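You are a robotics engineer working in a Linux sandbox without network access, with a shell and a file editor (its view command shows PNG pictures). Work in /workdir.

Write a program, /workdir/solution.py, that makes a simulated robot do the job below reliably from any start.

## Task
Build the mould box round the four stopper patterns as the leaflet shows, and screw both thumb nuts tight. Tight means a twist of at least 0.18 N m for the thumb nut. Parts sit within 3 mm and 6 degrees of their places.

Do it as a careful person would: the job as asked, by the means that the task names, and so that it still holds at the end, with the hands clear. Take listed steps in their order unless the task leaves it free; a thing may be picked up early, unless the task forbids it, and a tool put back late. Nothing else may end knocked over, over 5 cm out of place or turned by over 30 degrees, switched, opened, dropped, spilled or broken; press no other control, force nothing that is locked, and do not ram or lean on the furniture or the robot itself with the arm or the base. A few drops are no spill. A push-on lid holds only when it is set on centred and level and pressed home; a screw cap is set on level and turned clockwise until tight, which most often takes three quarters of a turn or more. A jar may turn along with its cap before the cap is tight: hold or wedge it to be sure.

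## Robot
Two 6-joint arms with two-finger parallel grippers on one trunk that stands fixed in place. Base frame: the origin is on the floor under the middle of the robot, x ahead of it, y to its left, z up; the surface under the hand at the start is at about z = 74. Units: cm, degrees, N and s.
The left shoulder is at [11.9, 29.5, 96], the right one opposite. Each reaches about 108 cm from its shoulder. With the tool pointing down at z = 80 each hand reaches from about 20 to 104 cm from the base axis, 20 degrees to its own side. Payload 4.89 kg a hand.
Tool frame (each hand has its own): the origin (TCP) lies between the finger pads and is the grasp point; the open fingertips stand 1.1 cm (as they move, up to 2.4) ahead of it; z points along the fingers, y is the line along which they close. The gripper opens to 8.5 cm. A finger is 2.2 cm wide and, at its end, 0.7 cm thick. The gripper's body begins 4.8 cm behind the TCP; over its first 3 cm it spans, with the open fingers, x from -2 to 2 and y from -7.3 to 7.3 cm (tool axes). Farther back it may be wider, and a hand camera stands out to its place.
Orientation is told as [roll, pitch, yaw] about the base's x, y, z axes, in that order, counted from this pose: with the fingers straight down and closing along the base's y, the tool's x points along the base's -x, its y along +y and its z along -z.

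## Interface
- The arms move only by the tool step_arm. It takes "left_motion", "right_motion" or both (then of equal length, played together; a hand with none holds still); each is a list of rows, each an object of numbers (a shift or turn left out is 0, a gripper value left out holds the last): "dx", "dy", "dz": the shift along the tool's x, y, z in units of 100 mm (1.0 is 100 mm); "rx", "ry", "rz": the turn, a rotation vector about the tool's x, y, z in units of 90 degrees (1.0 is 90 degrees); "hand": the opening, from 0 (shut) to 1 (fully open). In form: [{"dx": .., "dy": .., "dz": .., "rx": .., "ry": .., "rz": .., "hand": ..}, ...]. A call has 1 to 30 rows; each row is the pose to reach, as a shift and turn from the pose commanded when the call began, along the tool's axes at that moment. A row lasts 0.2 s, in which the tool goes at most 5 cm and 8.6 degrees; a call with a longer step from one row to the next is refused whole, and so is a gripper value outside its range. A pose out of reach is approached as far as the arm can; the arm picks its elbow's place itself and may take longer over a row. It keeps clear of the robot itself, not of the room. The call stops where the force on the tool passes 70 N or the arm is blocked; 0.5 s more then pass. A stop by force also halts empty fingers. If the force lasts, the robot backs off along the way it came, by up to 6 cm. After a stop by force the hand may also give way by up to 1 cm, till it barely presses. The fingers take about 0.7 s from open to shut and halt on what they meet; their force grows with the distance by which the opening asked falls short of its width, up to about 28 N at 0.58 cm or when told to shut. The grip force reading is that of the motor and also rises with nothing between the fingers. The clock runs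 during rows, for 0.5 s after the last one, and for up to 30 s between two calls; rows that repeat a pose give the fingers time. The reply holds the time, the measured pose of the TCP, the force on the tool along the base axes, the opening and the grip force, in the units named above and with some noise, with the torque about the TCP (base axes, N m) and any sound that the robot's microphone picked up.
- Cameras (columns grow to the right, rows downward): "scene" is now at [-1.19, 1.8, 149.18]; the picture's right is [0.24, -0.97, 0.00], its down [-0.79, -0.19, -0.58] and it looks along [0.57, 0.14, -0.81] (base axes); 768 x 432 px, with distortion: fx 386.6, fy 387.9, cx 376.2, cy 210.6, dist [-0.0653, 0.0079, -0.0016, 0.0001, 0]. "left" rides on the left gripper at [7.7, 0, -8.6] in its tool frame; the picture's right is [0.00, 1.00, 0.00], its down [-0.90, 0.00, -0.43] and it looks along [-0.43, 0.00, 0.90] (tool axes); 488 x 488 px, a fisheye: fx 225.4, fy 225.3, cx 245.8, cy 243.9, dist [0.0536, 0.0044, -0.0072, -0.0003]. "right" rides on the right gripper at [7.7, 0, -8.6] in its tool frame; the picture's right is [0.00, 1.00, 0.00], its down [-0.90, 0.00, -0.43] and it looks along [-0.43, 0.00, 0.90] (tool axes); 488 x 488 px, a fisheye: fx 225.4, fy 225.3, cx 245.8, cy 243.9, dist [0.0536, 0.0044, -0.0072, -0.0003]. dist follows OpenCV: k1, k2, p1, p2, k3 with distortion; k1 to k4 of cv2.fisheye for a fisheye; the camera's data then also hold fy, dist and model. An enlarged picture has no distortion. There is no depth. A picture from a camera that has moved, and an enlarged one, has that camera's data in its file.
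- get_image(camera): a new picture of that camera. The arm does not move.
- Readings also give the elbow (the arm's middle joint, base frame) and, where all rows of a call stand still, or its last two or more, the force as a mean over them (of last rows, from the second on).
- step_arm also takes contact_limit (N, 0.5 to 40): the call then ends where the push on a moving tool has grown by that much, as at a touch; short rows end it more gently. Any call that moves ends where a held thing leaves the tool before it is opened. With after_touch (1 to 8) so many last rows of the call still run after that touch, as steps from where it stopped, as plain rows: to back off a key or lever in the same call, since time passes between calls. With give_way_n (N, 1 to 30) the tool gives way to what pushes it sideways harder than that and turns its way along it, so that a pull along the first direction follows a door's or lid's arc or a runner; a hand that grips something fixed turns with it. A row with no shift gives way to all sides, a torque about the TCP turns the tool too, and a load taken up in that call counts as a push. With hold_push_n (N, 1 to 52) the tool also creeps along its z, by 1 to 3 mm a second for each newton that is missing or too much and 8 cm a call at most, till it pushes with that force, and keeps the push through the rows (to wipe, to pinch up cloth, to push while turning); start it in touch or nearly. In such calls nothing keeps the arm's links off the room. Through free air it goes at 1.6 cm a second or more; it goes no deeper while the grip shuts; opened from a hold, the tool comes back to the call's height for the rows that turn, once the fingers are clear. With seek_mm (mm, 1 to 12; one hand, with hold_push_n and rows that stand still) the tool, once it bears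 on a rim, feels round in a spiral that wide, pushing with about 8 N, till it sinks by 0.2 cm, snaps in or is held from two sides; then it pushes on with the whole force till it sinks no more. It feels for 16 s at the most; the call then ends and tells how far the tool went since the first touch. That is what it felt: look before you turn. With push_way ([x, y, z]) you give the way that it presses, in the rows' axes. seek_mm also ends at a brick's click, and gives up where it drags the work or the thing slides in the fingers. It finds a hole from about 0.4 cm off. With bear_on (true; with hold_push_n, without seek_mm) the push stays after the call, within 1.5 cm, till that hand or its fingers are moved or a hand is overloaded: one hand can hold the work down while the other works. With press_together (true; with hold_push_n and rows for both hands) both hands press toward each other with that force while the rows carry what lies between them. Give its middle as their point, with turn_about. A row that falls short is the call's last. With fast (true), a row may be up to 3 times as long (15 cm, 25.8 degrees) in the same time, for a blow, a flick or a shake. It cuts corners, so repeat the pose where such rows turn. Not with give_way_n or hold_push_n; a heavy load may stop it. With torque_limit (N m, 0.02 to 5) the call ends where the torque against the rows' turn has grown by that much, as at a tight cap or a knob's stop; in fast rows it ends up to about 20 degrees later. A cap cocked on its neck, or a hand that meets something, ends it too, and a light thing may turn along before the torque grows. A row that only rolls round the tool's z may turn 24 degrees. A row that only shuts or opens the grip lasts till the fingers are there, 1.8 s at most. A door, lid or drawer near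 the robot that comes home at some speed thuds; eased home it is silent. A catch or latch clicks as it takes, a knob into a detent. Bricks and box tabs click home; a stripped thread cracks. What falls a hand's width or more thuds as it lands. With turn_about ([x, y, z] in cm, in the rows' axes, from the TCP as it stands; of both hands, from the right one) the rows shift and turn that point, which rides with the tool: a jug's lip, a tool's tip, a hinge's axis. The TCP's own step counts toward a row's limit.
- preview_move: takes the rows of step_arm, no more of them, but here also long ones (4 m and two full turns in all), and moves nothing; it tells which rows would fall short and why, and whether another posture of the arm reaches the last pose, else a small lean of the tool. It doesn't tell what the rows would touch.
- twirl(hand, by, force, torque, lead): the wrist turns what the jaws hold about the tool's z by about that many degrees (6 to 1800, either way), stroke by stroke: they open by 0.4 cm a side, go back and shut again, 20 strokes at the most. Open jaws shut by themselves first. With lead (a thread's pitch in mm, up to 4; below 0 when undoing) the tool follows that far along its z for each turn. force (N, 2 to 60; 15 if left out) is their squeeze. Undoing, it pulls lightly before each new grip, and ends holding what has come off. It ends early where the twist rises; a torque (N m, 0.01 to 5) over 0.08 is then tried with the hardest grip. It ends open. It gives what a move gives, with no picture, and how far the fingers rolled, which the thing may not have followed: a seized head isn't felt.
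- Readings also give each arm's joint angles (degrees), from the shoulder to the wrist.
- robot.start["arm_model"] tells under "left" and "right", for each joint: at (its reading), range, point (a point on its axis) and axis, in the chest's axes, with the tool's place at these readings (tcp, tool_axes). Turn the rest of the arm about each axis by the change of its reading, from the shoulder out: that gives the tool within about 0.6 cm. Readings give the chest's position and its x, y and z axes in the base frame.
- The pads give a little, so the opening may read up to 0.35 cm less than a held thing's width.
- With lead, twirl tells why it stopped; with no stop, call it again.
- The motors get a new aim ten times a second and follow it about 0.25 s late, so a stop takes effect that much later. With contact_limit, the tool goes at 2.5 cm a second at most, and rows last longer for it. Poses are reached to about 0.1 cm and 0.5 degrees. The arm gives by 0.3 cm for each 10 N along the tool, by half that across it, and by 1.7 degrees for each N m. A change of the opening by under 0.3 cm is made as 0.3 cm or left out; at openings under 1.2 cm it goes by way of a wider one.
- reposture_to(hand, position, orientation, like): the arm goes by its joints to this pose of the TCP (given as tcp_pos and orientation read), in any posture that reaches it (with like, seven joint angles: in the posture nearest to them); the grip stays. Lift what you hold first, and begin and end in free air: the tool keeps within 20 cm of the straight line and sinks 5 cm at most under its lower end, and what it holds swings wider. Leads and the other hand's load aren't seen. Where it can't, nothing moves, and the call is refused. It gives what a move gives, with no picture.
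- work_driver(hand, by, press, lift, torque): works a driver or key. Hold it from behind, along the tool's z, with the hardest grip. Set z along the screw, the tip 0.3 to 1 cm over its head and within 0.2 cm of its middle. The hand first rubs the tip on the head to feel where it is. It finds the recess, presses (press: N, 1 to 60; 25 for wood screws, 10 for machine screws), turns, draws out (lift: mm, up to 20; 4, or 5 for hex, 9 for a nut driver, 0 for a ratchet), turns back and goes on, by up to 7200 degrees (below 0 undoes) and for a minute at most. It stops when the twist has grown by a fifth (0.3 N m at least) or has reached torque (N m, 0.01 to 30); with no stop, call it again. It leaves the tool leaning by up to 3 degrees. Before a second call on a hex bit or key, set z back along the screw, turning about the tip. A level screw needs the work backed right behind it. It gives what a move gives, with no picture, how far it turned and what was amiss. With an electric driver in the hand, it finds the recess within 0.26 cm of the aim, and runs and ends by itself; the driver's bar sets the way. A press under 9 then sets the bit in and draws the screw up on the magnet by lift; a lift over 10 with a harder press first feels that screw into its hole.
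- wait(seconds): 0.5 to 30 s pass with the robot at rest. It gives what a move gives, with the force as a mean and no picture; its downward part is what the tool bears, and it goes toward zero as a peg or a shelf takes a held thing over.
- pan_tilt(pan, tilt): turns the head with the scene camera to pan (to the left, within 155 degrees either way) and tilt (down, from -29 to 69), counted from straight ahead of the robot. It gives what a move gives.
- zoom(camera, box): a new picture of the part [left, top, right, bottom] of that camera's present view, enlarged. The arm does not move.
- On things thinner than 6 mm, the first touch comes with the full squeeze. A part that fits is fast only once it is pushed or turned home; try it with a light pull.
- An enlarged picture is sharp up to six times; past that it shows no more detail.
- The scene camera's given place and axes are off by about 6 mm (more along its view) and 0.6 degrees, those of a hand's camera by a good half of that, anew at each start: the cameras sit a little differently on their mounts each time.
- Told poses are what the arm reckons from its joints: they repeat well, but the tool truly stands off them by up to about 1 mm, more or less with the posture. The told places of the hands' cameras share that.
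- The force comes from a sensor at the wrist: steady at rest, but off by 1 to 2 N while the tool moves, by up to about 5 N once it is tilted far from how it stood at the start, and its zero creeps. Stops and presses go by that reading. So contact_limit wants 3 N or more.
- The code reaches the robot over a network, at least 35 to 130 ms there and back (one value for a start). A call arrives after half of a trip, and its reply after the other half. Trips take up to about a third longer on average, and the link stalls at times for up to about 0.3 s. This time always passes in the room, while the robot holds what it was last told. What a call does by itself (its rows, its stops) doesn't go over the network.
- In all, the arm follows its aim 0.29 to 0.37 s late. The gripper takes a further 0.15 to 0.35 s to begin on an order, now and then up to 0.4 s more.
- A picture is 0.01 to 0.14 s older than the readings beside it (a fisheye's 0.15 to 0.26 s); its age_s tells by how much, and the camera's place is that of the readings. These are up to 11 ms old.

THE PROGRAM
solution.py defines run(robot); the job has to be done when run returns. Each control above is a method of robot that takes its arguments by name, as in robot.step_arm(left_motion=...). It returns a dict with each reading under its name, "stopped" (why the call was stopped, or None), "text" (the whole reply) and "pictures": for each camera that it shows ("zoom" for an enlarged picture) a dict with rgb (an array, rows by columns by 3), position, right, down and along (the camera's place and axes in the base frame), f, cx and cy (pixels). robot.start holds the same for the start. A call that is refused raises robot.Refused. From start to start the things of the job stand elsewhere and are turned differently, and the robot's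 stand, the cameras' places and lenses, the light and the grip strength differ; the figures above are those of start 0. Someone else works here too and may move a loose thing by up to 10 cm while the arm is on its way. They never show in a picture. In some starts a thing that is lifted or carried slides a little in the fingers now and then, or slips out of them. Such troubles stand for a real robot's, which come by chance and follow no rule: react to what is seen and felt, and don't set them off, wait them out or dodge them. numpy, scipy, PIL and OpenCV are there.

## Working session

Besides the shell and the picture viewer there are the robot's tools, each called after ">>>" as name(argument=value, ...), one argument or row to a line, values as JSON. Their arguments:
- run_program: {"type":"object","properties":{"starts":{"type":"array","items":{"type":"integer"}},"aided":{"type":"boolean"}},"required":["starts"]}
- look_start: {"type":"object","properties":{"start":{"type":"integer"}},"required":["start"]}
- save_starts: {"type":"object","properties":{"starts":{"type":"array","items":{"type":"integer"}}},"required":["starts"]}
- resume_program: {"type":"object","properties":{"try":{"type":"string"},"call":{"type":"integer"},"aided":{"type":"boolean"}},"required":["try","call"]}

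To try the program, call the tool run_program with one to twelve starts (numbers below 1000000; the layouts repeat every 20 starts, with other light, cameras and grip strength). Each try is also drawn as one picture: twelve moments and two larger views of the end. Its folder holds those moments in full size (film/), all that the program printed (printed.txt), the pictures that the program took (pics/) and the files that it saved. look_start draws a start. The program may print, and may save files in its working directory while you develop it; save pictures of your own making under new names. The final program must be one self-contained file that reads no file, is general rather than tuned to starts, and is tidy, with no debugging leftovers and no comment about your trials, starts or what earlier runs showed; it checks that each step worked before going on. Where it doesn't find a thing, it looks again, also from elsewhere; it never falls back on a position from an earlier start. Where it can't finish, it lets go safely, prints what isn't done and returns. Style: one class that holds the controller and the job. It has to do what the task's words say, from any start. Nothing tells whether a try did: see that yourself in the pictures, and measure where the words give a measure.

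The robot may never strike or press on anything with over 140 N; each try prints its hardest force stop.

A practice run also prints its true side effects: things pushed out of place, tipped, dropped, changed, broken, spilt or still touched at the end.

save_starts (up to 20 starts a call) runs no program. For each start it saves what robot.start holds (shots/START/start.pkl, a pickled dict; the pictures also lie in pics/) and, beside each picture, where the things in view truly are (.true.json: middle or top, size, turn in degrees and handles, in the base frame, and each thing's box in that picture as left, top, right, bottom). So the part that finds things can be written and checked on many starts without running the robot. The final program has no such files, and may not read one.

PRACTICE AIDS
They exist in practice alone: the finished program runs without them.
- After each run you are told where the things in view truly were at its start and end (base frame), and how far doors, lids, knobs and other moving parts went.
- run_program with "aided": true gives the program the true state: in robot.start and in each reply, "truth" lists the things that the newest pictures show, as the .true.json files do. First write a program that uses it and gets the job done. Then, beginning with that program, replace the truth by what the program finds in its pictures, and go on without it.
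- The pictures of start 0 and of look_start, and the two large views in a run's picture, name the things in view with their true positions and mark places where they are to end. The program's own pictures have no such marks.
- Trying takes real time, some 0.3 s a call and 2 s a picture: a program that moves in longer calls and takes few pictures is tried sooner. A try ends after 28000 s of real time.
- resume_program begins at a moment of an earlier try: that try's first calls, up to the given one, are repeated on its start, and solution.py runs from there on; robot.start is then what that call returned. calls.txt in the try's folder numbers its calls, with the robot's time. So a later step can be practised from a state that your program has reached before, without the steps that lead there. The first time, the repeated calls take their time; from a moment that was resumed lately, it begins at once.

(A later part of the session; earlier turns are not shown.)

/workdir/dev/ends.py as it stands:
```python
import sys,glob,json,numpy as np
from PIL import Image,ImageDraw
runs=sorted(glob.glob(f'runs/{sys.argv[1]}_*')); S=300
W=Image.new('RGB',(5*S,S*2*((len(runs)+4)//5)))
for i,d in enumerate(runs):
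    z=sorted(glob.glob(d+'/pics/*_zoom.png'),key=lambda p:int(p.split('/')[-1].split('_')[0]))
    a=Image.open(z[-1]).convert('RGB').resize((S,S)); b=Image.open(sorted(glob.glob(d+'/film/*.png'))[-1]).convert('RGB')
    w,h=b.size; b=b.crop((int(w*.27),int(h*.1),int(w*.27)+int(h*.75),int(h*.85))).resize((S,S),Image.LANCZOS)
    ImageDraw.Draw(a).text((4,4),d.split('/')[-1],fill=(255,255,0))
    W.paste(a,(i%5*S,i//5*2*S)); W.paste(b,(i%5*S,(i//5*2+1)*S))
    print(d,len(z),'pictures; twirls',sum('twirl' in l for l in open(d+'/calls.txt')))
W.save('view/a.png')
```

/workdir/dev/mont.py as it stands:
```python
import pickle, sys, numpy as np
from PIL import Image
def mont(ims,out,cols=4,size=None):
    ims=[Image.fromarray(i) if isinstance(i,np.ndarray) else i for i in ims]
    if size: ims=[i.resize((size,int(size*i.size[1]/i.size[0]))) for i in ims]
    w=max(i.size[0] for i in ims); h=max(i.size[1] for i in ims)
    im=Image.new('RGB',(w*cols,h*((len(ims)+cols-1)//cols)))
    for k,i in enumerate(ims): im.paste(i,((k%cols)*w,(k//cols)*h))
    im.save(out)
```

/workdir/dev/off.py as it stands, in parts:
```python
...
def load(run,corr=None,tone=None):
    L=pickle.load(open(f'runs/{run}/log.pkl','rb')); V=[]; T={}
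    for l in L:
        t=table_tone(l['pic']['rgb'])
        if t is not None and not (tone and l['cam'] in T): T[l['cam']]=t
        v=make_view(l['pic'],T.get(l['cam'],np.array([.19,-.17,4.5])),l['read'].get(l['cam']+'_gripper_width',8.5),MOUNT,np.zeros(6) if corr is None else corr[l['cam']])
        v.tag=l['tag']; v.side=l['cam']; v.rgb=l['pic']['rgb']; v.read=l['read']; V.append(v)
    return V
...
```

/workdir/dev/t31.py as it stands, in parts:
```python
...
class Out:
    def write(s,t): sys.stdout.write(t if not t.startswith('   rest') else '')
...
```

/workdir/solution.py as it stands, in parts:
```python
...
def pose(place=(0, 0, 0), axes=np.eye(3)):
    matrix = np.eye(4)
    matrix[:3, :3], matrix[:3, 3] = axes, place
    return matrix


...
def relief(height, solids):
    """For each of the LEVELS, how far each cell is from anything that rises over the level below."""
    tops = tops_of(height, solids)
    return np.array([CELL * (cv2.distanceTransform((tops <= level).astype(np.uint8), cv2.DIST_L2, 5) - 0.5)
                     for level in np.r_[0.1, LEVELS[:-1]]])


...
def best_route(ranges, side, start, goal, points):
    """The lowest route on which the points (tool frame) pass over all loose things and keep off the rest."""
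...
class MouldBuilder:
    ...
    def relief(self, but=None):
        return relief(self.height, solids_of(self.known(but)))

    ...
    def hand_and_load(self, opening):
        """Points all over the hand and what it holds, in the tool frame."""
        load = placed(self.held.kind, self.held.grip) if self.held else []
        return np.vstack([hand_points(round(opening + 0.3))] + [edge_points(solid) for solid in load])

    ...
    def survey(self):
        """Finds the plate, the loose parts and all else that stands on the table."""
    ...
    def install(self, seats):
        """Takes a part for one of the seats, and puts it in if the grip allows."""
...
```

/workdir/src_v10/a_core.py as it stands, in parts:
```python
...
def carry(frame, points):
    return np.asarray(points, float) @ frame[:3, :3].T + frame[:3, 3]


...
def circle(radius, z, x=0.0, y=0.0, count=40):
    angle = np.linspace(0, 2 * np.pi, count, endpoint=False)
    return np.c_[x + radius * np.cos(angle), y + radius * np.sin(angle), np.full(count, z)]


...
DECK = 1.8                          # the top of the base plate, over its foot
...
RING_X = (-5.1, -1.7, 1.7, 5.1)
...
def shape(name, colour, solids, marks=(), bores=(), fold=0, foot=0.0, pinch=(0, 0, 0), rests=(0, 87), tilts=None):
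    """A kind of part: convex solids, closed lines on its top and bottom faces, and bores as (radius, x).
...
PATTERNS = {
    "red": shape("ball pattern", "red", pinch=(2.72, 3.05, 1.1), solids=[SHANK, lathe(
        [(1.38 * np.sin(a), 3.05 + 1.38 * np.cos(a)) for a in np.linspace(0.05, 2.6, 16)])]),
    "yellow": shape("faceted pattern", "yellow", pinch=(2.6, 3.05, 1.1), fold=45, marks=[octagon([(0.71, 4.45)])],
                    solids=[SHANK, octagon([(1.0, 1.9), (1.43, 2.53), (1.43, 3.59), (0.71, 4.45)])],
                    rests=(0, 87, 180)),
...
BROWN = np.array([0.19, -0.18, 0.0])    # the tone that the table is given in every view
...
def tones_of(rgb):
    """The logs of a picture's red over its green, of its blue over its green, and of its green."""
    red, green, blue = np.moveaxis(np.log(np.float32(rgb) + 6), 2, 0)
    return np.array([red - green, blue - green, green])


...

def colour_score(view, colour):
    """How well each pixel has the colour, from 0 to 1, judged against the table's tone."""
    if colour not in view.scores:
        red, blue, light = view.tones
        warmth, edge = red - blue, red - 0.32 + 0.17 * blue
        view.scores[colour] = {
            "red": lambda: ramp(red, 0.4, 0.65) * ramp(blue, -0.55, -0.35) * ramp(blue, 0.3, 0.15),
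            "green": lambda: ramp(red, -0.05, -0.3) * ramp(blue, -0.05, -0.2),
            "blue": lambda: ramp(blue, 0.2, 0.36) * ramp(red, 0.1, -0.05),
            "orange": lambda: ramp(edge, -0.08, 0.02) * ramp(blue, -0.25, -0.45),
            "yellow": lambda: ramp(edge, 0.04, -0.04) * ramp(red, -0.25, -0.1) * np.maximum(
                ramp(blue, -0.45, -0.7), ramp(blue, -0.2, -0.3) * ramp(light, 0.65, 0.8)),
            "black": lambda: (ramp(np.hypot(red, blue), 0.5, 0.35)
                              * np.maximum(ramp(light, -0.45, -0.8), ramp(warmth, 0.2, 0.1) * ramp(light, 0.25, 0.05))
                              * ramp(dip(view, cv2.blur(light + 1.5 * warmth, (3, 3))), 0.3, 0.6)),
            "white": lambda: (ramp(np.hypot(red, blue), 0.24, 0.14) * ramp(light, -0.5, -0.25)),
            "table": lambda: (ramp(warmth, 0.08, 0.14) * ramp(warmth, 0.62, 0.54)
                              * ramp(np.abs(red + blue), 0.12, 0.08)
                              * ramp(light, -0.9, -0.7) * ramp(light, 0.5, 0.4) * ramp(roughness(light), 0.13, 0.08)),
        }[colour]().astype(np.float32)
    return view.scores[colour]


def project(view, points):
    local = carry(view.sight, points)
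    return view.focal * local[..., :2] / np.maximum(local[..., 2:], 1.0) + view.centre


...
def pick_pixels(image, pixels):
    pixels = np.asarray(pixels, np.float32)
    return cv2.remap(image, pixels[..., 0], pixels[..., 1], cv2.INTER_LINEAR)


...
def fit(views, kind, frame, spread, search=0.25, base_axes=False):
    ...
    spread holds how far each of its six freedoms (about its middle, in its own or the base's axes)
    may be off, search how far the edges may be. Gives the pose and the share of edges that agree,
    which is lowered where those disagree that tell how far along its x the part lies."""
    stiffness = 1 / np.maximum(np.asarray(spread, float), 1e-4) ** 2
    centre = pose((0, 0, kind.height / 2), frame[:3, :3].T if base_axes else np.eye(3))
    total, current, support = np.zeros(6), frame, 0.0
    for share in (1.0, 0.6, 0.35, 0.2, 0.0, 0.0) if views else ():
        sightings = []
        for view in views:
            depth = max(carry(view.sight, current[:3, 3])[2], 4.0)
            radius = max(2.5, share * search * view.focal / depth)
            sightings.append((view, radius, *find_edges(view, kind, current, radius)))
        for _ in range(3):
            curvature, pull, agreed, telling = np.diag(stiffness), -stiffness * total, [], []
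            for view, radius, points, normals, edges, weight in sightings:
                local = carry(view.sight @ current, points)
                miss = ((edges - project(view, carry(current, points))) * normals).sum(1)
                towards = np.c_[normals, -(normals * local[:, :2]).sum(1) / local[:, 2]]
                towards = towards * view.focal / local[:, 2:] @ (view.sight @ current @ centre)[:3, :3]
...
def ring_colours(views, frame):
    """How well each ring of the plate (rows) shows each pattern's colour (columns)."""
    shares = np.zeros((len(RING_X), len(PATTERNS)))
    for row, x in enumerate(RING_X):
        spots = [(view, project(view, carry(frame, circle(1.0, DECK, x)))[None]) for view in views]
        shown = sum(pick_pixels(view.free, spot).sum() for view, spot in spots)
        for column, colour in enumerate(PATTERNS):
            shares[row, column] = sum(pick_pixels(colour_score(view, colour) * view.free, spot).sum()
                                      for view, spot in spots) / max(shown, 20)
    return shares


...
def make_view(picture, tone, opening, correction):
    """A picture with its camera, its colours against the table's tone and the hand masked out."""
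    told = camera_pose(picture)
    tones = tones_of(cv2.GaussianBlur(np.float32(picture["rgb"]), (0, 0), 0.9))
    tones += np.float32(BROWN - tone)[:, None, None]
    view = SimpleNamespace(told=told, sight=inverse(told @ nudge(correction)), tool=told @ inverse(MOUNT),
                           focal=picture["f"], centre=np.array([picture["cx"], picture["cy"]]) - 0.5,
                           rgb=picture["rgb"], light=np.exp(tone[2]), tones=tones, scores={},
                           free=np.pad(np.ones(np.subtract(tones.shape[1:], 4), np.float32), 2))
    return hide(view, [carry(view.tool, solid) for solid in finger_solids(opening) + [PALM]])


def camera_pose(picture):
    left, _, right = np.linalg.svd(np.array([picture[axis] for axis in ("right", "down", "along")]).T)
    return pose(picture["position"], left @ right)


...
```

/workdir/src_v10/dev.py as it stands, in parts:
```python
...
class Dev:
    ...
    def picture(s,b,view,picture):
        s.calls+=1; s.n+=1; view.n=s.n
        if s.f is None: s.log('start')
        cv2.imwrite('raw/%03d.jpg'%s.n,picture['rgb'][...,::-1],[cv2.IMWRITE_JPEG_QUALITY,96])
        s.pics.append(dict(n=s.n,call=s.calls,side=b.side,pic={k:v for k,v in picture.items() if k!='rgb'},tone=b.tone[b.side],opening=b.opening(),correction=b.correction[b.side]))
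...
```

```bash
cd /workdir; cat runs/035_start50/pics/103_zoom.json; echo; cat runs/035_start50/pics/000_left.json; echo; ls runs/035_start50/pics/*zoom.png | wc -l; ls -d runs/*start50; cat dev/off.py | head -60; sed -n 1376,1405p solution.py; sed -n 1,24p solution.py
```

```text
{"position": [60.36, -6.62, 115.39], "right": [0.3472, 0.9378, 0.0], "down": [0.8476, -0.3139, 0.428], "along": [0.4014, -0.1485, -0.9038], "f": 574.4, "cx": 47.2, "cy": 427.2, "age_s": 0.184}
{"position": [57.92, 26.73, 112.81], "right": [0.0004, 1.0, -0.0009], "down": [0.9021, 0.0, 0.4317], "along": [0.4317, -0.001, -0.9021], "f": 225.4, "cx": 245.8, "cy": 243.9, "fy": 225.3, "dist": [0.0536, 0.0044, -0.0072, -0.0003], "model": "fisheye", "age_s": 0.169}
40
runs/016_start50
runs/017_start50
runs/018_start50
runs/035_start50
import sys,pickle,time; sys.path[:0]=['src','dev']
from a_core import *
import a_core
from mont import mont
np.set_printoptions(precision=3,suppress=True,linewidth=200)
a=np.radians(25.54)
MOUNT=pose((7.71,0,-8.58),np.array([[0,1,0],[-np.cos(a),0,-np.sin(a)],[-np.sin(a),0,np.cos(a)]]).T)
def load(run,corr=None,tone=None):
    L=pickle.load(open(f'runs/{run}/log.pkl','rb')); V=[]; T={}
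    for l in L:
        t=table_tone(l['pic']['rgb'])
        if t is not None and not (tone and l['cam'] in T): T[l['cam']]=t
        v=make_view(l['pic'],T.get(l['cam'],np.array([.19,-.17,4.5])),l['read'].get(l['cam']+'_gripper_width',8.5),MOUNT,np.zeros(6) if corr is None else corr[l['cam']])
        v.tag=l['tag']; v.side=l['cam']; v.rgb=l['pic']['rgb']; v.read=l['read']; V.append(v)
    return V
def draw(v,kind,T,im=None,col=(0,255,255)):
    im=v.rgb.copy() if im is None else im
    p,n,o=trace(v,kind,T)
    for u in project(v,carry(T,p)):
        if 0<=u[0]<im.shape[1]-1 and 0<=u[1]<im.shape[0]-1: im[int(round(u[1])),int(round(u[0]))]=col
    return im
def classes(v):
    out=np.zeros(v.rgb.shape,np.float32)
    for c,col in dict(table=(90,60,40),white=(255,255,255),black=(255,0,255),red=(255,0,0),green=(0,255,0),blue=(0,0,255),yellow=(255,255,0),orange=(255,128,0)).items():
        s=colour_score(v,c)[...,None]; out=out*(1-s)+s*np.array(col)
    return (out*(0.3+0.7*v.free[...,None])).astype(np.uint8)
    def follow(self, path, opening=None, rest=0, **options):
        """Takes the tool through the poses and rests at the last. Tells why it stopped short, if so."""
        path = list(path) + [path[-1]] * rest
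        while path:
            aim = self.aim[self.side]
            path[:1] = between(self.side, aim, path[0], stride=4.9)
            shifts = list(takewhile(lambda shift: np.linalg.norm(turn_vector(shift)) < 165,
                                    (inverse(aim) @ tool for tool in path[:30])))
            stopped = self.step(shifts, opening, **options)
            if stopped:
                return stopped
            if np.linalg.norm((self.tool() - path[len(shifts) - 1])[:3, 3]) > 1.5:
                return "it fell short"
            del path[:len(shifts)]
        return None

    def move(self, goal, stride=4.0, **options):
        path = between(self.side, self.aim[self.side], goal, stride)
        return self.follow([pulled_in(self.side, tool) for tool in path], **options)

    def lift(self, height, stride=0.6, **options):
        return self.move(drawn_back(self.aim[self.side], height), stride, **options)

    def press(self, force, rows=6, **options):
        """Pushes straight down with a force."""
        self.step([pose()] * rows, hold_push_n=force, push_way=(-self.tool()[2, :3]).tolist(), **options)

    def set_opening(self, opening):
        self.step([pose()], opening)

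"""Builds the mould box of the leaflet with two arms and their hand cameras.

Lengths are in cm and angles in degrees. A pose is a 4 x 4 matrix. A part's own
frame has its origin in the middle of its foot and z upward, as it is built in.
"""
import re
from collections import Counter
from functools import lru_cache
from itertools import combinations, product, takewhile
from types import SimpleNamespace

import cv2
import numpy as np
from scipy import ndimage
from scipy.optimize import least_squares
from scipy.spatial import ConvexHull
from scipy.spatial.transform import Rotation

# ---------------------------------------------------------------------- geometry

UP = np.array([0.0, 0.0, 1.0])
TOOL_DOWN = np.diag([-1.0, 1.0, -1.0])
```

```bash
cd /workdir; cat > dev/replay.py <<'EOF'
import sys,glob,json,time,resource,faulthandler,importlib.util
faulthandler.enable(); faulthandler.dump_traceback_later(200,exit=True)
import numpy as np
from PIL import Image
spec=importlib.util.spec_from_file_location('S',sys.argv[2] if len(sys.argv)>2 else 'solution.py'); S=importlib.util.module_from_spec(spec); spec.loader.exec_module(S)
d='runs/'+sys.argv[1]
def pic(p):
    j=json.load(open(p)); j['rgb']=np.array(Image.open(p[:-4]+'png').convert('RGB')); return j
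z=sorted(glob.glob(d+'/pics/*_zoom.json'),key=lambda p:int(p.split('/')[-1].split('_')[0]))
class Done(Exception): pass
class R:
    Refused=type('Refused',(Exception,),{})
    def __init__(s):
        s.start={'pictures':{k:pic(f'{d}/pics/000_{k}.json') for k in ('left','right')}}
        for k in ('left','right'):
            s.start.update({k+'_orientation':[0,0,0],k+'_tcp_pos':np.array([55.,20,105]),k+'_gripper_width':8.53})
        s.i=0
    def zoom(s,**k):
        s.i+=1; return {'pictures':{'zoom':pic(z[s.i-1])}}
class B(S.MouldBuilder):
    def move(s,*a,**k): return None
    def travel(s,goal,opening=None):
        if s.height is not None:
            S.best_route(s.relief(), s.side, s.aim[s.side], goal, s.hand_and_load(8.5)); raise Done
def mem(): return resource.getrusage(resource.RUSAGE_SELF).ru_maxrss//1024
for name in 'calibrate read_rings find_rack find_parts carve search_cells'.split():
    def wrap(f,name=name):
        def g(*a,**k):
            t=time.process_time(); r=f(*a,**k); print(name,'%.1f s'%(time.process_time()-t),mem(),'MB',flush=True); return r
        return g
    setattr(S,name,wrap(getattr(S,name)))
b=B(R()); b.survey(); print([(p.kind.name,p.pose[:2,3].round(1).tolist()) for p in b.parts]); print(b.correction)
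t=time.process_time()
try: b.install(b.steps[0])
except Done: print('first move planned','%.1f s'%(time.process_time()-t),mem(),'MB')
EOF
python dev/replay.py 035_start50; python dev/replay.py 035_start9000
```

```text
calibrate 0.9 s 374 MB
calibrate 0.7 s 374 MB
read_rings 0.0 s 374 MB
find_rack 2.0 s 374 MB
find_parts 5.4 s 374 MB
carve 0.4 s 374 MB
search_cells 1.9 s 374 MB
[('long wall', [71.3, 29.5]), ('long wall', [75.5, 28.0]), ('short wall', [78.0, 22.0]), ('short wall', [81.2, 31.0]), ('clamp bar', [86.7, -0.5]), ('funnel', [86.7, -41.9]), ('ball pattern', [53.9, -31.3]), ('faceted pattern', [53.1, -38.5]), ('pointed pattern', [67.7, -25.8]), ('drum pattern', [81.4, -24.9]), ('thumb nut', [59.1, -45.9]), ('thumb nut', [60.3, -18.6]), ('corner post', [58.3, -5.3]), ('corner post', [91.0, 30.9]), ('corner post', [61.3, 35.3]), ('corner post', [103.5, 25.9]), ('locating dome', [100.2, -25.6]), ('locating dome', [81.2, -9.7]), ('locating dome', [76.8, -19.3]), ('locating dome', [80.4, -14.5])]
{'left': array([-0.28892744, -0.37193225, -0.07340812,  0.15528211,  0.67791527,
       -0.18381649]), 'right': array([-0.44330478, -0.03666076,  0.03189316,  0.14961315, -0.29486054,
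       -0.19478762])}
first move planned 0.1 s 374 MB
calibrate 0.6 s 374 MB
calibrate 0.7 s 374 MB
read_rings 0.0 s 374 MB
find_rack 1.4 s 374 MB
find_parts 6.3 s 374 MB
carve 0.4 s 374 MB
search_cells 1.9 s 374 MB
[('long wall', [50.0, 46.4]), ('long wall', [54.4, 46.4]), ('short wall', [58.9, 41.7]), ('short wall', [58.8, 51.3]), ('clamp bar', [71.9, 29.7]), ('funnel', [47.1, -4.7]), ('ball pattern', [77.3, -24.6]), ('faceted pattern', [35.0, -18.1]), ('pointed pattern', [34.9, 1.4]), ('drum pattern', [64.4, 33.6]), ('thumb nut', [72.2, 2.9]), ('thumb nut', [52.5, -12.9]), ('corner post', [67.8, -1.9]), ('corner post', [69.1, 58.5]), ('corner post', [64.4, 46.2]), ('corner post', [93.3, 48.4]), ('locating dome', [63.5, -19.3]), ('locating dome', [59.1, -16.6]), ('locating dome', [65.7, -5.9]), ('locating dome', [66.4, 4.7])]
{'left': array([ 0.21446733, -0.0521802 ,  0.47791021,  0.07204209, -0.19969121,
        0.19027435]), 'right': array([ 0.26022299,  0.24102815, -0.34936869,  0.13936179,  0.07076398,
       -0.02824256])}
first move planned 0.1 s 374 MB
```

```bash
cd /workdir; sed -i "s/runs=sorted(glob.glob(f'runs\/{sys.argv\[1\]}_\*'))/runs=[r for r in sorted(glob.glob(f'runs\/{sys.argv[1]}_*')) if open(r+'\/printed.txt').read().strip()]/" dev/ends.py; python dev/ends.py 035
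```

```text
runs/035_start8015 264 pictures; twirls 7
runs/035_start9000 213 pictures; twirls 7
runs/035_start9001 207 pictures; twirls 7
runs/035_start9002 219 pictures; twirls 8
runs/035_start9003 204 pictures; twirls 7
runs/035_start9004 217 pictures; twirls 7
runs/035_start9005 212 pictures; twirls 7
runs/035_start9006 214 pictures; twirls 7
runs/035_start9007 213 pictures; twirls 7
runs/035_start9008 215 pictures; twirls 8
runs/035_start9009 281 pictures; twirls 7
```

View /workdir/view/a.png

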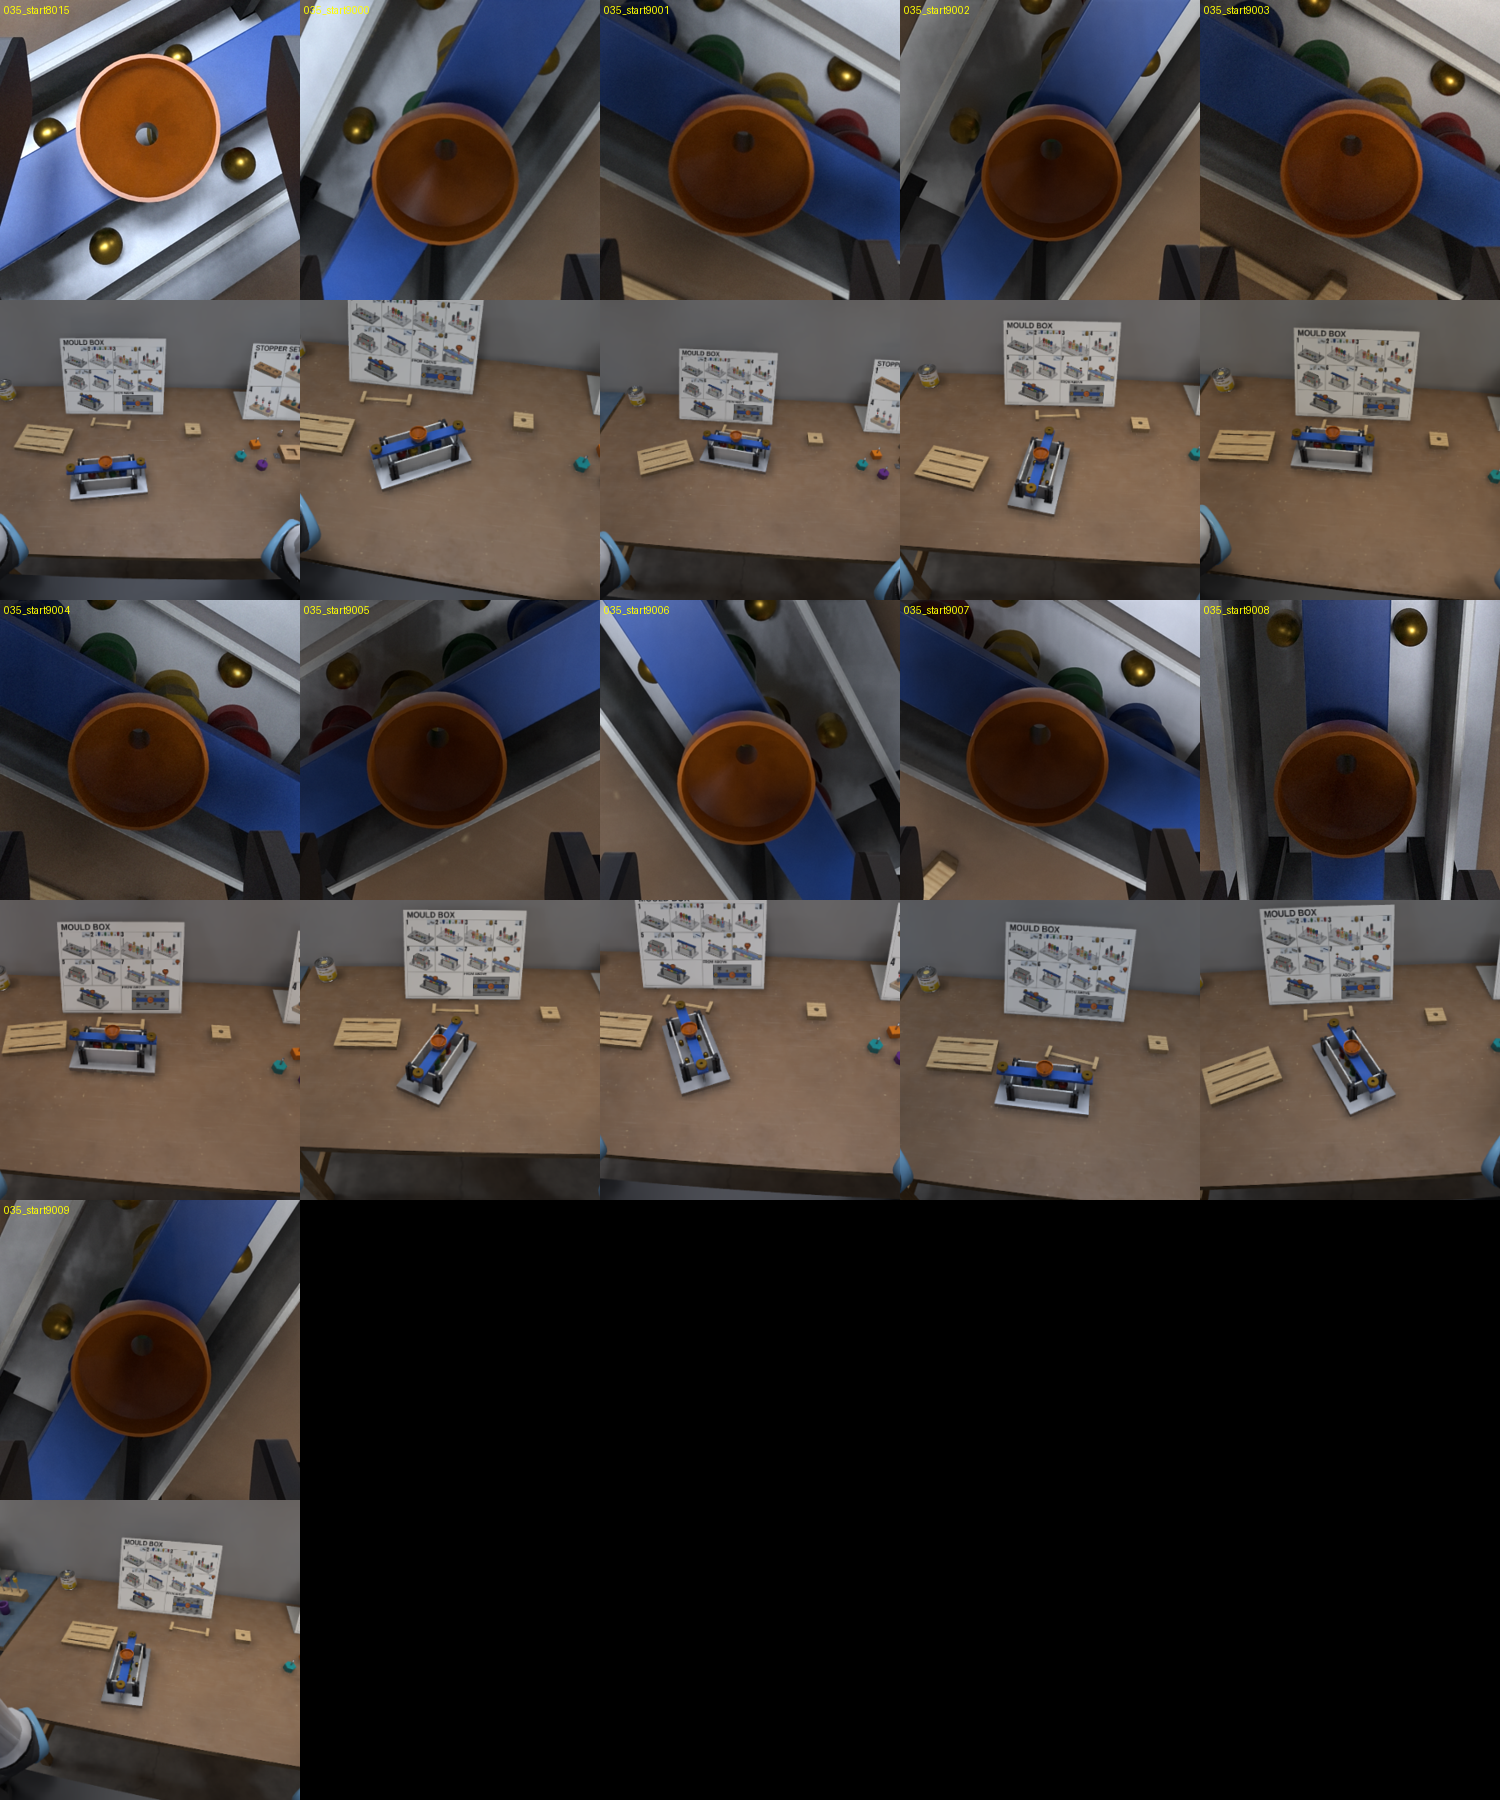

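```bash
cd /workdir; python - <<'EOF'
import resource
def mem(): return resource.getrusage(resource.RUSAGE_SELF).ru_maxrss//1024
import numpy; print('numpy',mem())
import cv2; print('cv2',mem())
from scipy import ndimage; print('ndimage',mem())
from scipy.optimize import least_squares; print('opt',mem())
from scipy.spatial.transform import Rotation; print('rot',mem())
import solution; print('sol',mem())
from PIL import Image
print(Image.open('runs/035_start50/pics/005_zoom.png').size, Image.open('runs/035_start50/pics/103_zoom.png').size)
EOF
grep -n "\.tones\|\.scores\|\.free\|\"free\"\|lru_cache" src/a_core.py src/b_job.py
```

```text
numpy 27
cv2 42
ndimage 73
opt 89
rot 89
sol 101
(488, 488) (488, 488)
src/a_core.py:8:from functools import lru_cache
src/a_core.py:296:@lru_cache(maxsize=None)
src/a_core.py:308:@lru_cache(maxsize=None)
src/a_core.py:607:    if colour not in view.scores:
src/a_core.py:608:        red, blue, light = view.tones
src/a_core.py:610:        view.scores[colour] = {
src/a_core.py:625:    return view.scores[colour]
src/a_core.py:651:    return cv2.dilate(paint(np.zeros(view.free.shape, np.uint8), outlines), np.ones((rim, rim)))
src/a_core.py:656:    return SimpleNamespace(**{**vars(view), "free": view.free * (1 - cover(view, solids))})
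src/a_core.py:686:    if size.max() > 1500 or (low + size < 0).any() or (low > shrink * np.array(view.free.shape[::-1])).any():
src/a_core.py:692:                   for image in (colour_score(view, kind.colour), view.free))
src/a_core.py:750:    shown = pick_pixels(view.free, project(view, carry(frame, points))[None])[0] > 0.99
src/a_core.py:773:    merit *= pick_pixels(view.free, lines) > 0.99
src/a_core.py:895:        shown = sum(pick_pixels(view.free, spot).sum() for view, spot in spots)
src/a_core.py:897:            shares[row, column] = sum(pick_pixels(colour_score(view, colour) * view.free, spot).sum()
src/a_core.py:934:            total += from_above(view, colour_score(view, colour) * view.free, z)
src/a_core.py:935:            count += from_above(view, view.free, z)
src/a_core.py:955:    seen = sum(from_above(view, view.free, z) for view in views) > 1.5
src/a_core.py:999:    bare = [np.maximum(colour_score(view, "table"), cover(view, known)) * view.free for view in views]
src/a_core.py:1002:        seen = sum(from_above(view, view.free, TABLE + z) for view in views)
src/a_core.py:1132:            view.scores.pop(kind.colour, None)
src/a_core.py:1162:            view.scores.pop(colour)
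src/a_core.py:1213:    steep = np.hypot(*np.gradient(cv2.GaussianBlur(view.tones[2], (0, 0), 0.8)))
src/a_core.py:1236:    showing = [view for view in views if pick_pixels(view.free, project(view, ring)[None]).any()]
src/b_job.py:605:        kind, frame = self.held.kind, self.free_spot()
```

```bash
cd /workdir; cat dev/searches.py; python dev/searches.py 035; ls -la view/s*.png
```

```text
"""the searches of a final-build run, from the cameras of its pictures; draws the pictures before and in each"""
import sys,glob,json,numpy as np
from PIL import Image,ImageDraw
rows=[]
for d in sorted(glob.glob(f'runs/{sys.argv[1]}_*')):
    z=sorted(glob.glob(d+'/pics/*_zoom.json'),key=lambda p:int(p.split('/')[-1].split('_')[0]))
    J=[json.load(open(p)) for p in z]; calls=[l.split() for l in open(d+'/calls.txt') if l.strip().endswith('zoom')]
    at=[i for i,j in enumerate(J) if i>=40 and 106.5<j['position'][2]<113.5]
    groups=[]
    for i in at:
        if groups and i==groups[-1][-1]+1: groups[-1].append(i)
        else: groups.append([i])
    groups=[g for g in groups if len(g)>=4]
    print(d,[(g[0],len(g),'call',calls[g[0]][0],calls[g[0]][1]) for g in groups])
    for g in groups: rows.append((d,[z[i].replace('.json','.png') for i in (g[0]-4,g[0]-3,g[0]-2,g[0]-1,g[-1],g[-1]+1)],g[0]))
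S=230
for part in range(0,len(rows),6):
    W=Image.new('RGB',(6*S,S*len(rows[part:part+6])))
    for r,(d,ps,n) in enumerate(rows[part:part+6]):
        for c,p in enumerate(ps):
            a=Image.open(p).convert('RGB').resize((S,S),Image.LANCZOS); ImageDraw.Draw(a).text((3,3),d[-4:]+' '+p.split('/')[-1][:3],fill=(255,255,0)); W.paste(a,(c*S,r*S))
    W.save('view/s%d.png'%(part//6))
print(len(rows))
runs/035_start50 []
runs/035_start8015 [(75, 8, 'call', '194', '351.7'), (142, 8, 'call', '388', '730.1'), (161, 8, 'call', '440', '841.0'), (234, 5, 'call', '660', '1710.7'), (248, 8, 'call', '705', '1831.0')]
runs/035_start9000 []
runs/035_start9001 []
runs/035_start9002 []
runs/035_start9003 []
runs/035_start9004 []
runs/035_start9005 []
runs/035_start9006 []
runs/035_start9007 [(74, 8, 'call', '190', '346.4')]
runs/035_start9008 [(67, 8, 'call', '167', '298.4')]
runs/035_start9009 [(74, 8, 'call', '188', '357.8'), (165, 8, 'call', '463', '923.1'), (178, 8, 'call', '499', '1049.5'), (211, 8, 'call', '604', '1337.9'), (222, 8, 'call', '633', '1425.8')]
12
-rw-r--r-- 1 agent agent 2448804 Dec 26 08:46 view/s0.png
-rw-r--r-- 1 agent agent 2249976 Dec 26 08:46 view/s1.png
-rw-r--r-- 1 agent agent 1218479 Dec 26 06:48 view/s2.png
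-rw-r--r-- 1 agent agent 1872447 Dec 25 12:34 view/scenes0.png
-rw-r--r-- 1 agent agent 1640287 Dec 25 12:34 view/scenes1.png
-rw-r--r-- 1 agent agent 1810450 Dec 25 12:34 view/scenes2.png
-rw-r--r-- 1 agent agent 1783158 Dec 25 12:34 view/scenes3.png
-rw-r--r-- 1 agent agent 1830851 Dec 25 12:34 view/scenes4.png
```

View /workdir/view/s0.png

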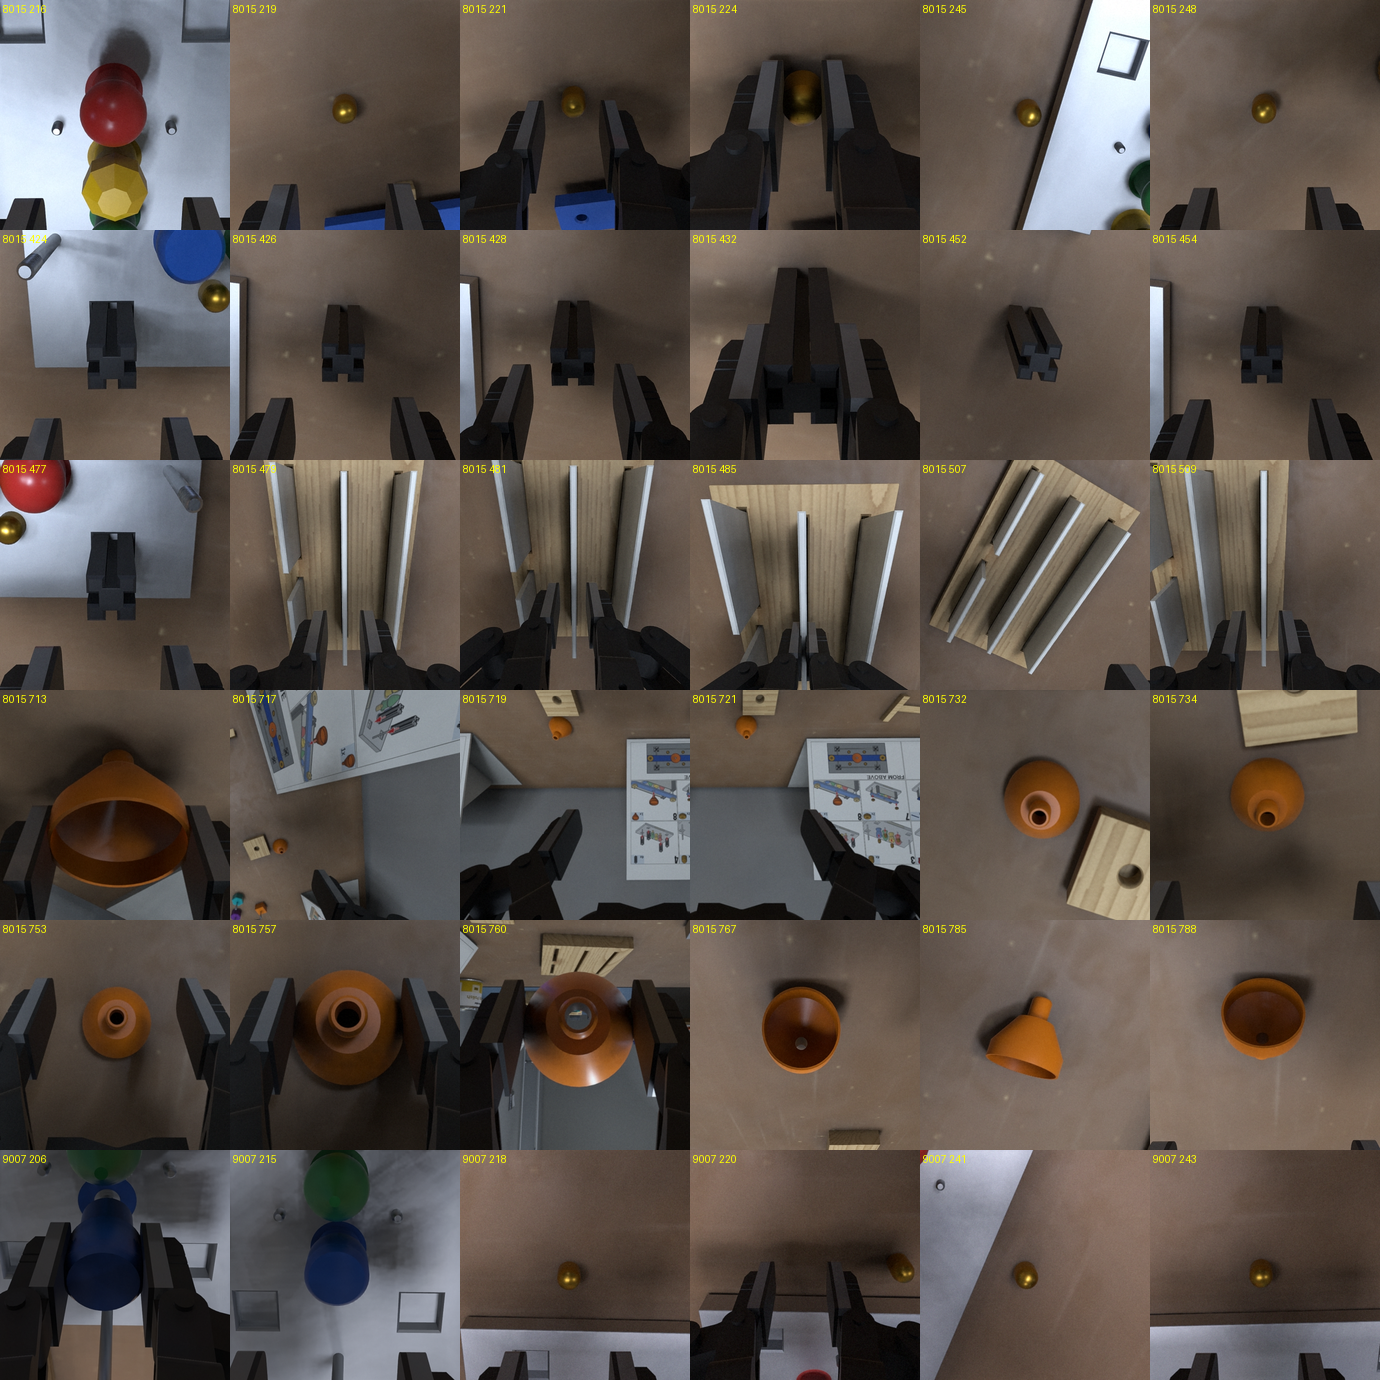

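View /workdir/view/s1.png

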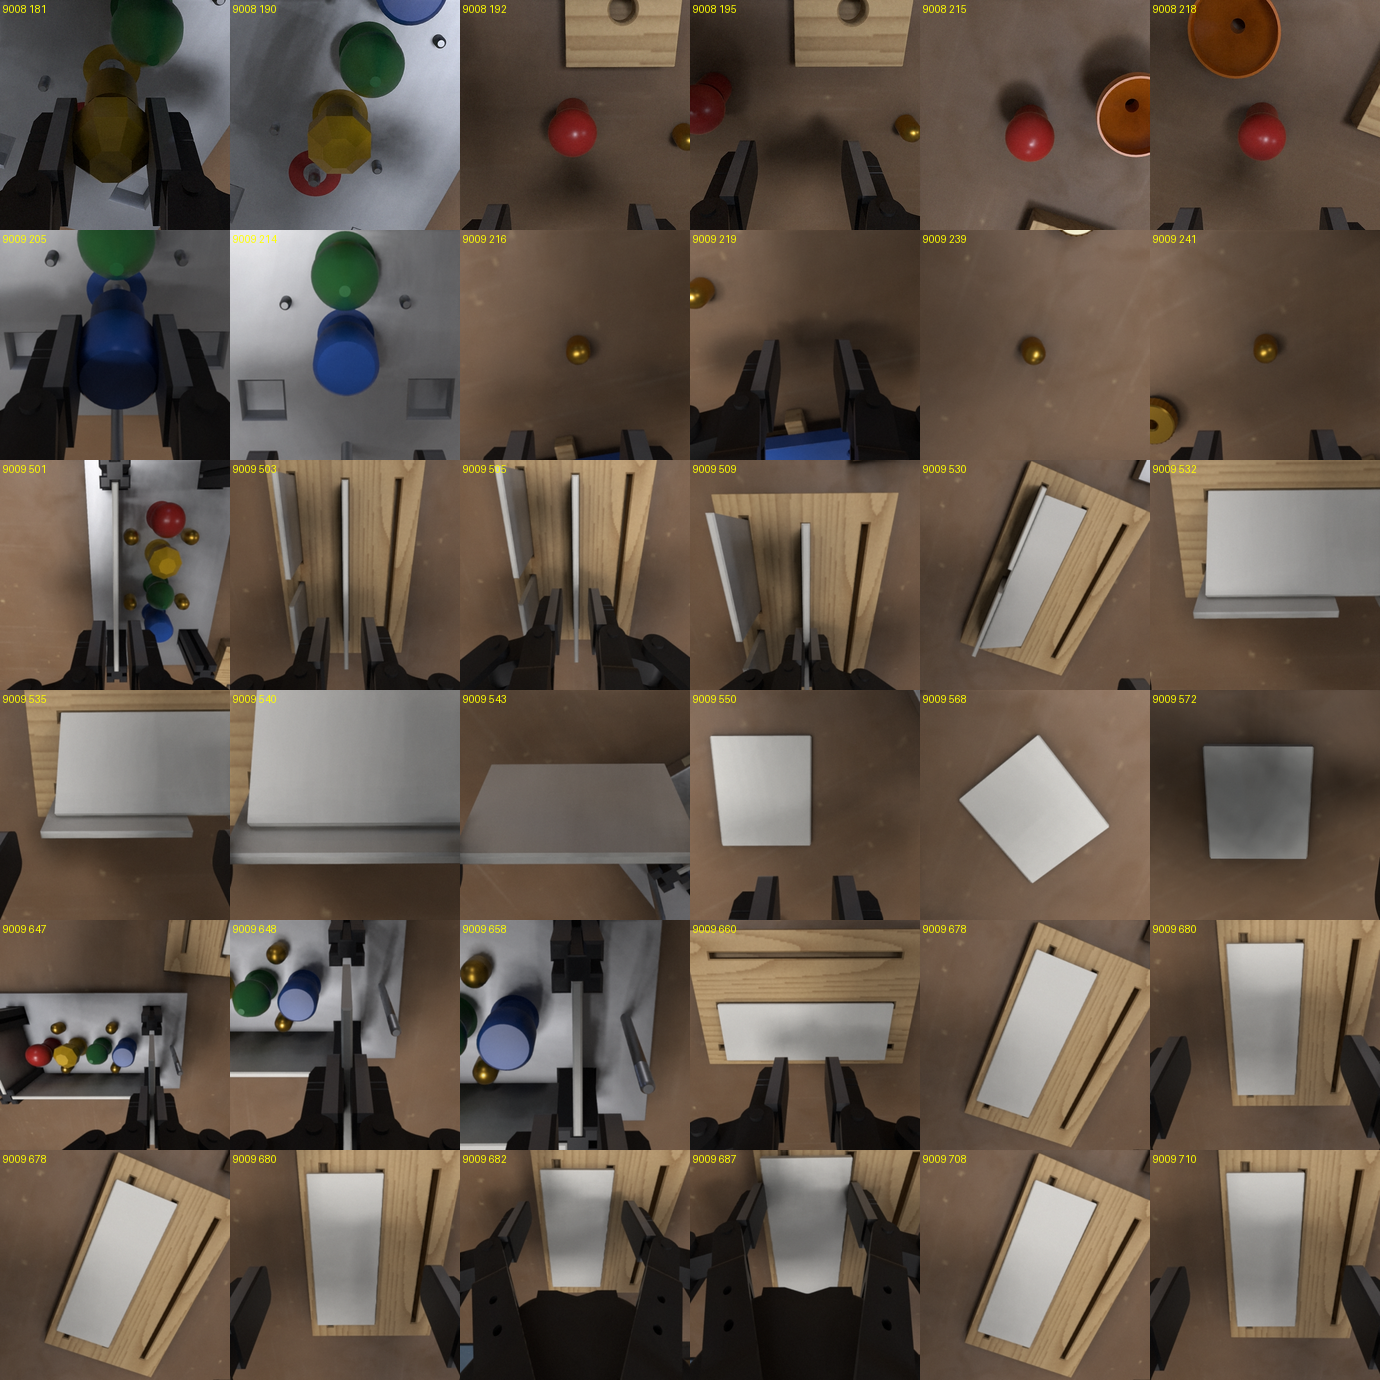

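```bash
cd /workdir; python - <<'EOF'
p='src/a_core.py'; s=open(p).read()
def rep(a,b):
    global s
    assert s.count(a)==1,a
    s=s.replace(a,b)
rep('''def colour_score(view, colour):
    """How well each pixel has the colour, from 0 to 1, judged against the table's tone."""
    if colour not in view.scores:
        red, blue, light = view.tones
        warmth, edge = red - blue, red - 0.32 + 0.17 * blue
''','''def view_tones(view):
    """The tones of a view's pixels, shifted so that the table is BROWN."""
    return tones_of(cv2.GaussianBlur(np.float32(view.rgb), (0, 0), 0.9)) + np.float32(BROWN - view.tone)[:, None, None]


def colour_score(view, colour):
    """How well each pixel has the colour, from 0 to 1. To save memory, a view keeps only its last score."""
    if colour not in view.scores:
        red, blue, light = view_tones(view)
        warmth, edge = red - blue, red - 0.32 + 0.17 * blue
        view.scores.clear()
''')
rep('''    for row, x in enumerate(RING_X):
        spots = [(view, project(view, carry(frame, circle(1.0, DECK, x)))[None]) for view in views]
        shown = sum(pick_pixels(view.free, spot).sum() for view, spot in spots)
        for column, colour in enumerate(PATTERNS):
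            shares[row, column] = sum(pick_pixels(colour_score(view, colour) * view.free, spot).sum()
                                      for view, spot in spots) / max(shown, 20)
''','''    for (column, colour), (row, x) in product(enumerate(PATTERNS), enumerate(RING_X)):
        spots = [(view, project(view, carry(frame, circle(1.0, DECK, x)))[None]) for view in views]
        spots = [(view, spot) for view, spot in spots if pick_pixels(view.free, spot).any()]
        shown = sum(pick_pixels(view.free, spot).sum() for view, spot in spots)
        shares[row, column] = sum(pick_pixels(colour_score(view, colour) * view.free, spot).sum()
                                  for view, spot in spots) / max(shown, 20)
''')
rep('''    """A picture with its camera, its colours against the table's tone and the hand masked out."""
    told = camera_pose(picture)
    tones = tones_of(cv2.GaussianBlur(np.float32(picture["rgb"]), (0, 0), 0.9))
    tones += np.float32(BROWN - tone)[:, None, None]
''','''    """A picture with its camera, the table's tone in it and the hand masked out."""
    told, rgb = camera_pose(picture), picture["rgb"]
''')
rep('''                           rgb=picture["rgb"], light=np.exp(tone[2]), tones=tones, scores={},
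                           free=np.pad(np.ones(np.subtract(tones.shape[1:], 4), np.float32), 2))
''','''                           rgb=rgb, light=np.exp(tone[2]), tone=tone, scores={},
                           free=np.pad(np.ones(np.subtract(rgb.shape[:2], 4), np.float32), 2))
''')
rep('''        for view in views:
            view.scores.pop(kind.colour, None)
''','')
rep('''        for view in views:
            view.scores.pop(colour)
''','')
rep("cv2.GaussianBlur(view.tones[2], (0, 0), 0.8)","cv2.GaussianBlur(view_tones(view)[2], (0, 0), 0.8)")
open(p,'w').write(s)
EOF
cp solution.py /tmp/keep_v10.py; cat build.sh; ./build.sh final; cp solution.py /tmp/v11.py; cp /tmp/keep_v10.py solution.py
cat >> dev/replay.py <<'EOF'
import hashlib
h=hashlib.md5()
for a in [b.plate,b.height,*[b.cells[k] for k in sorted(b.cells)],*[p.pose for p in b.parts],*b.correction.values()]: h.update(np.ascontiguousarray(a).tobytes())
print('HASH',h.hexdigest(),'cpu %.1f'%time.process_time(),mem(),'MB')
EOF
for r in 035_start50 035_start9000 035_start9006 035_start8015; do python dev/replay.py $r final_v10.py | tail -1 & python dev/replay.py $r /tmp/v11.py | tail -1; wait; done
```

```text
#!/bin/bash
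# build.sh [final | path/to/experiment.py]
cd /workdir
if [ "$1" = final ]; then cat src/a_core.py src/b_job.py | grep -v '# DEV$' > solution.py
else cat src/a_core.py src/b_job.py src/dev.py $1 > solution.py; fi
python -c "import ast;ast.parse(open('solution.py').read())" && python -m pyflakes solution.py 2>/dev/null | head
HASH e9815e97ac1a6f83fe258ae366c6cd1e cpu 12.7 374 MB
HASH e9815e97ac1a6f83fe258ae366c6cd1e cpu 15.1 206 MB
HASH 543aa54f87d8af0540683bd8a29a231e cpu 13.2 374 MB
HASH 543aa54f87d8af0540683bd8a29a231e cpu 16.3 205 MB
HASH 5e565a8957e07394c15d29368dc88f08 cpu 13.4 374 MB
HASH 5e565a8957e07394c15d29368dc88f08 cpu 15.2 209 MB
HASH 59197d64d9e30bd3b8e32ae64ae09344 cpu 13.1 374 MB
HASH 59197d64d9e30bd3b8e32ae64ae09344 cpu 14.9 204 MB
```

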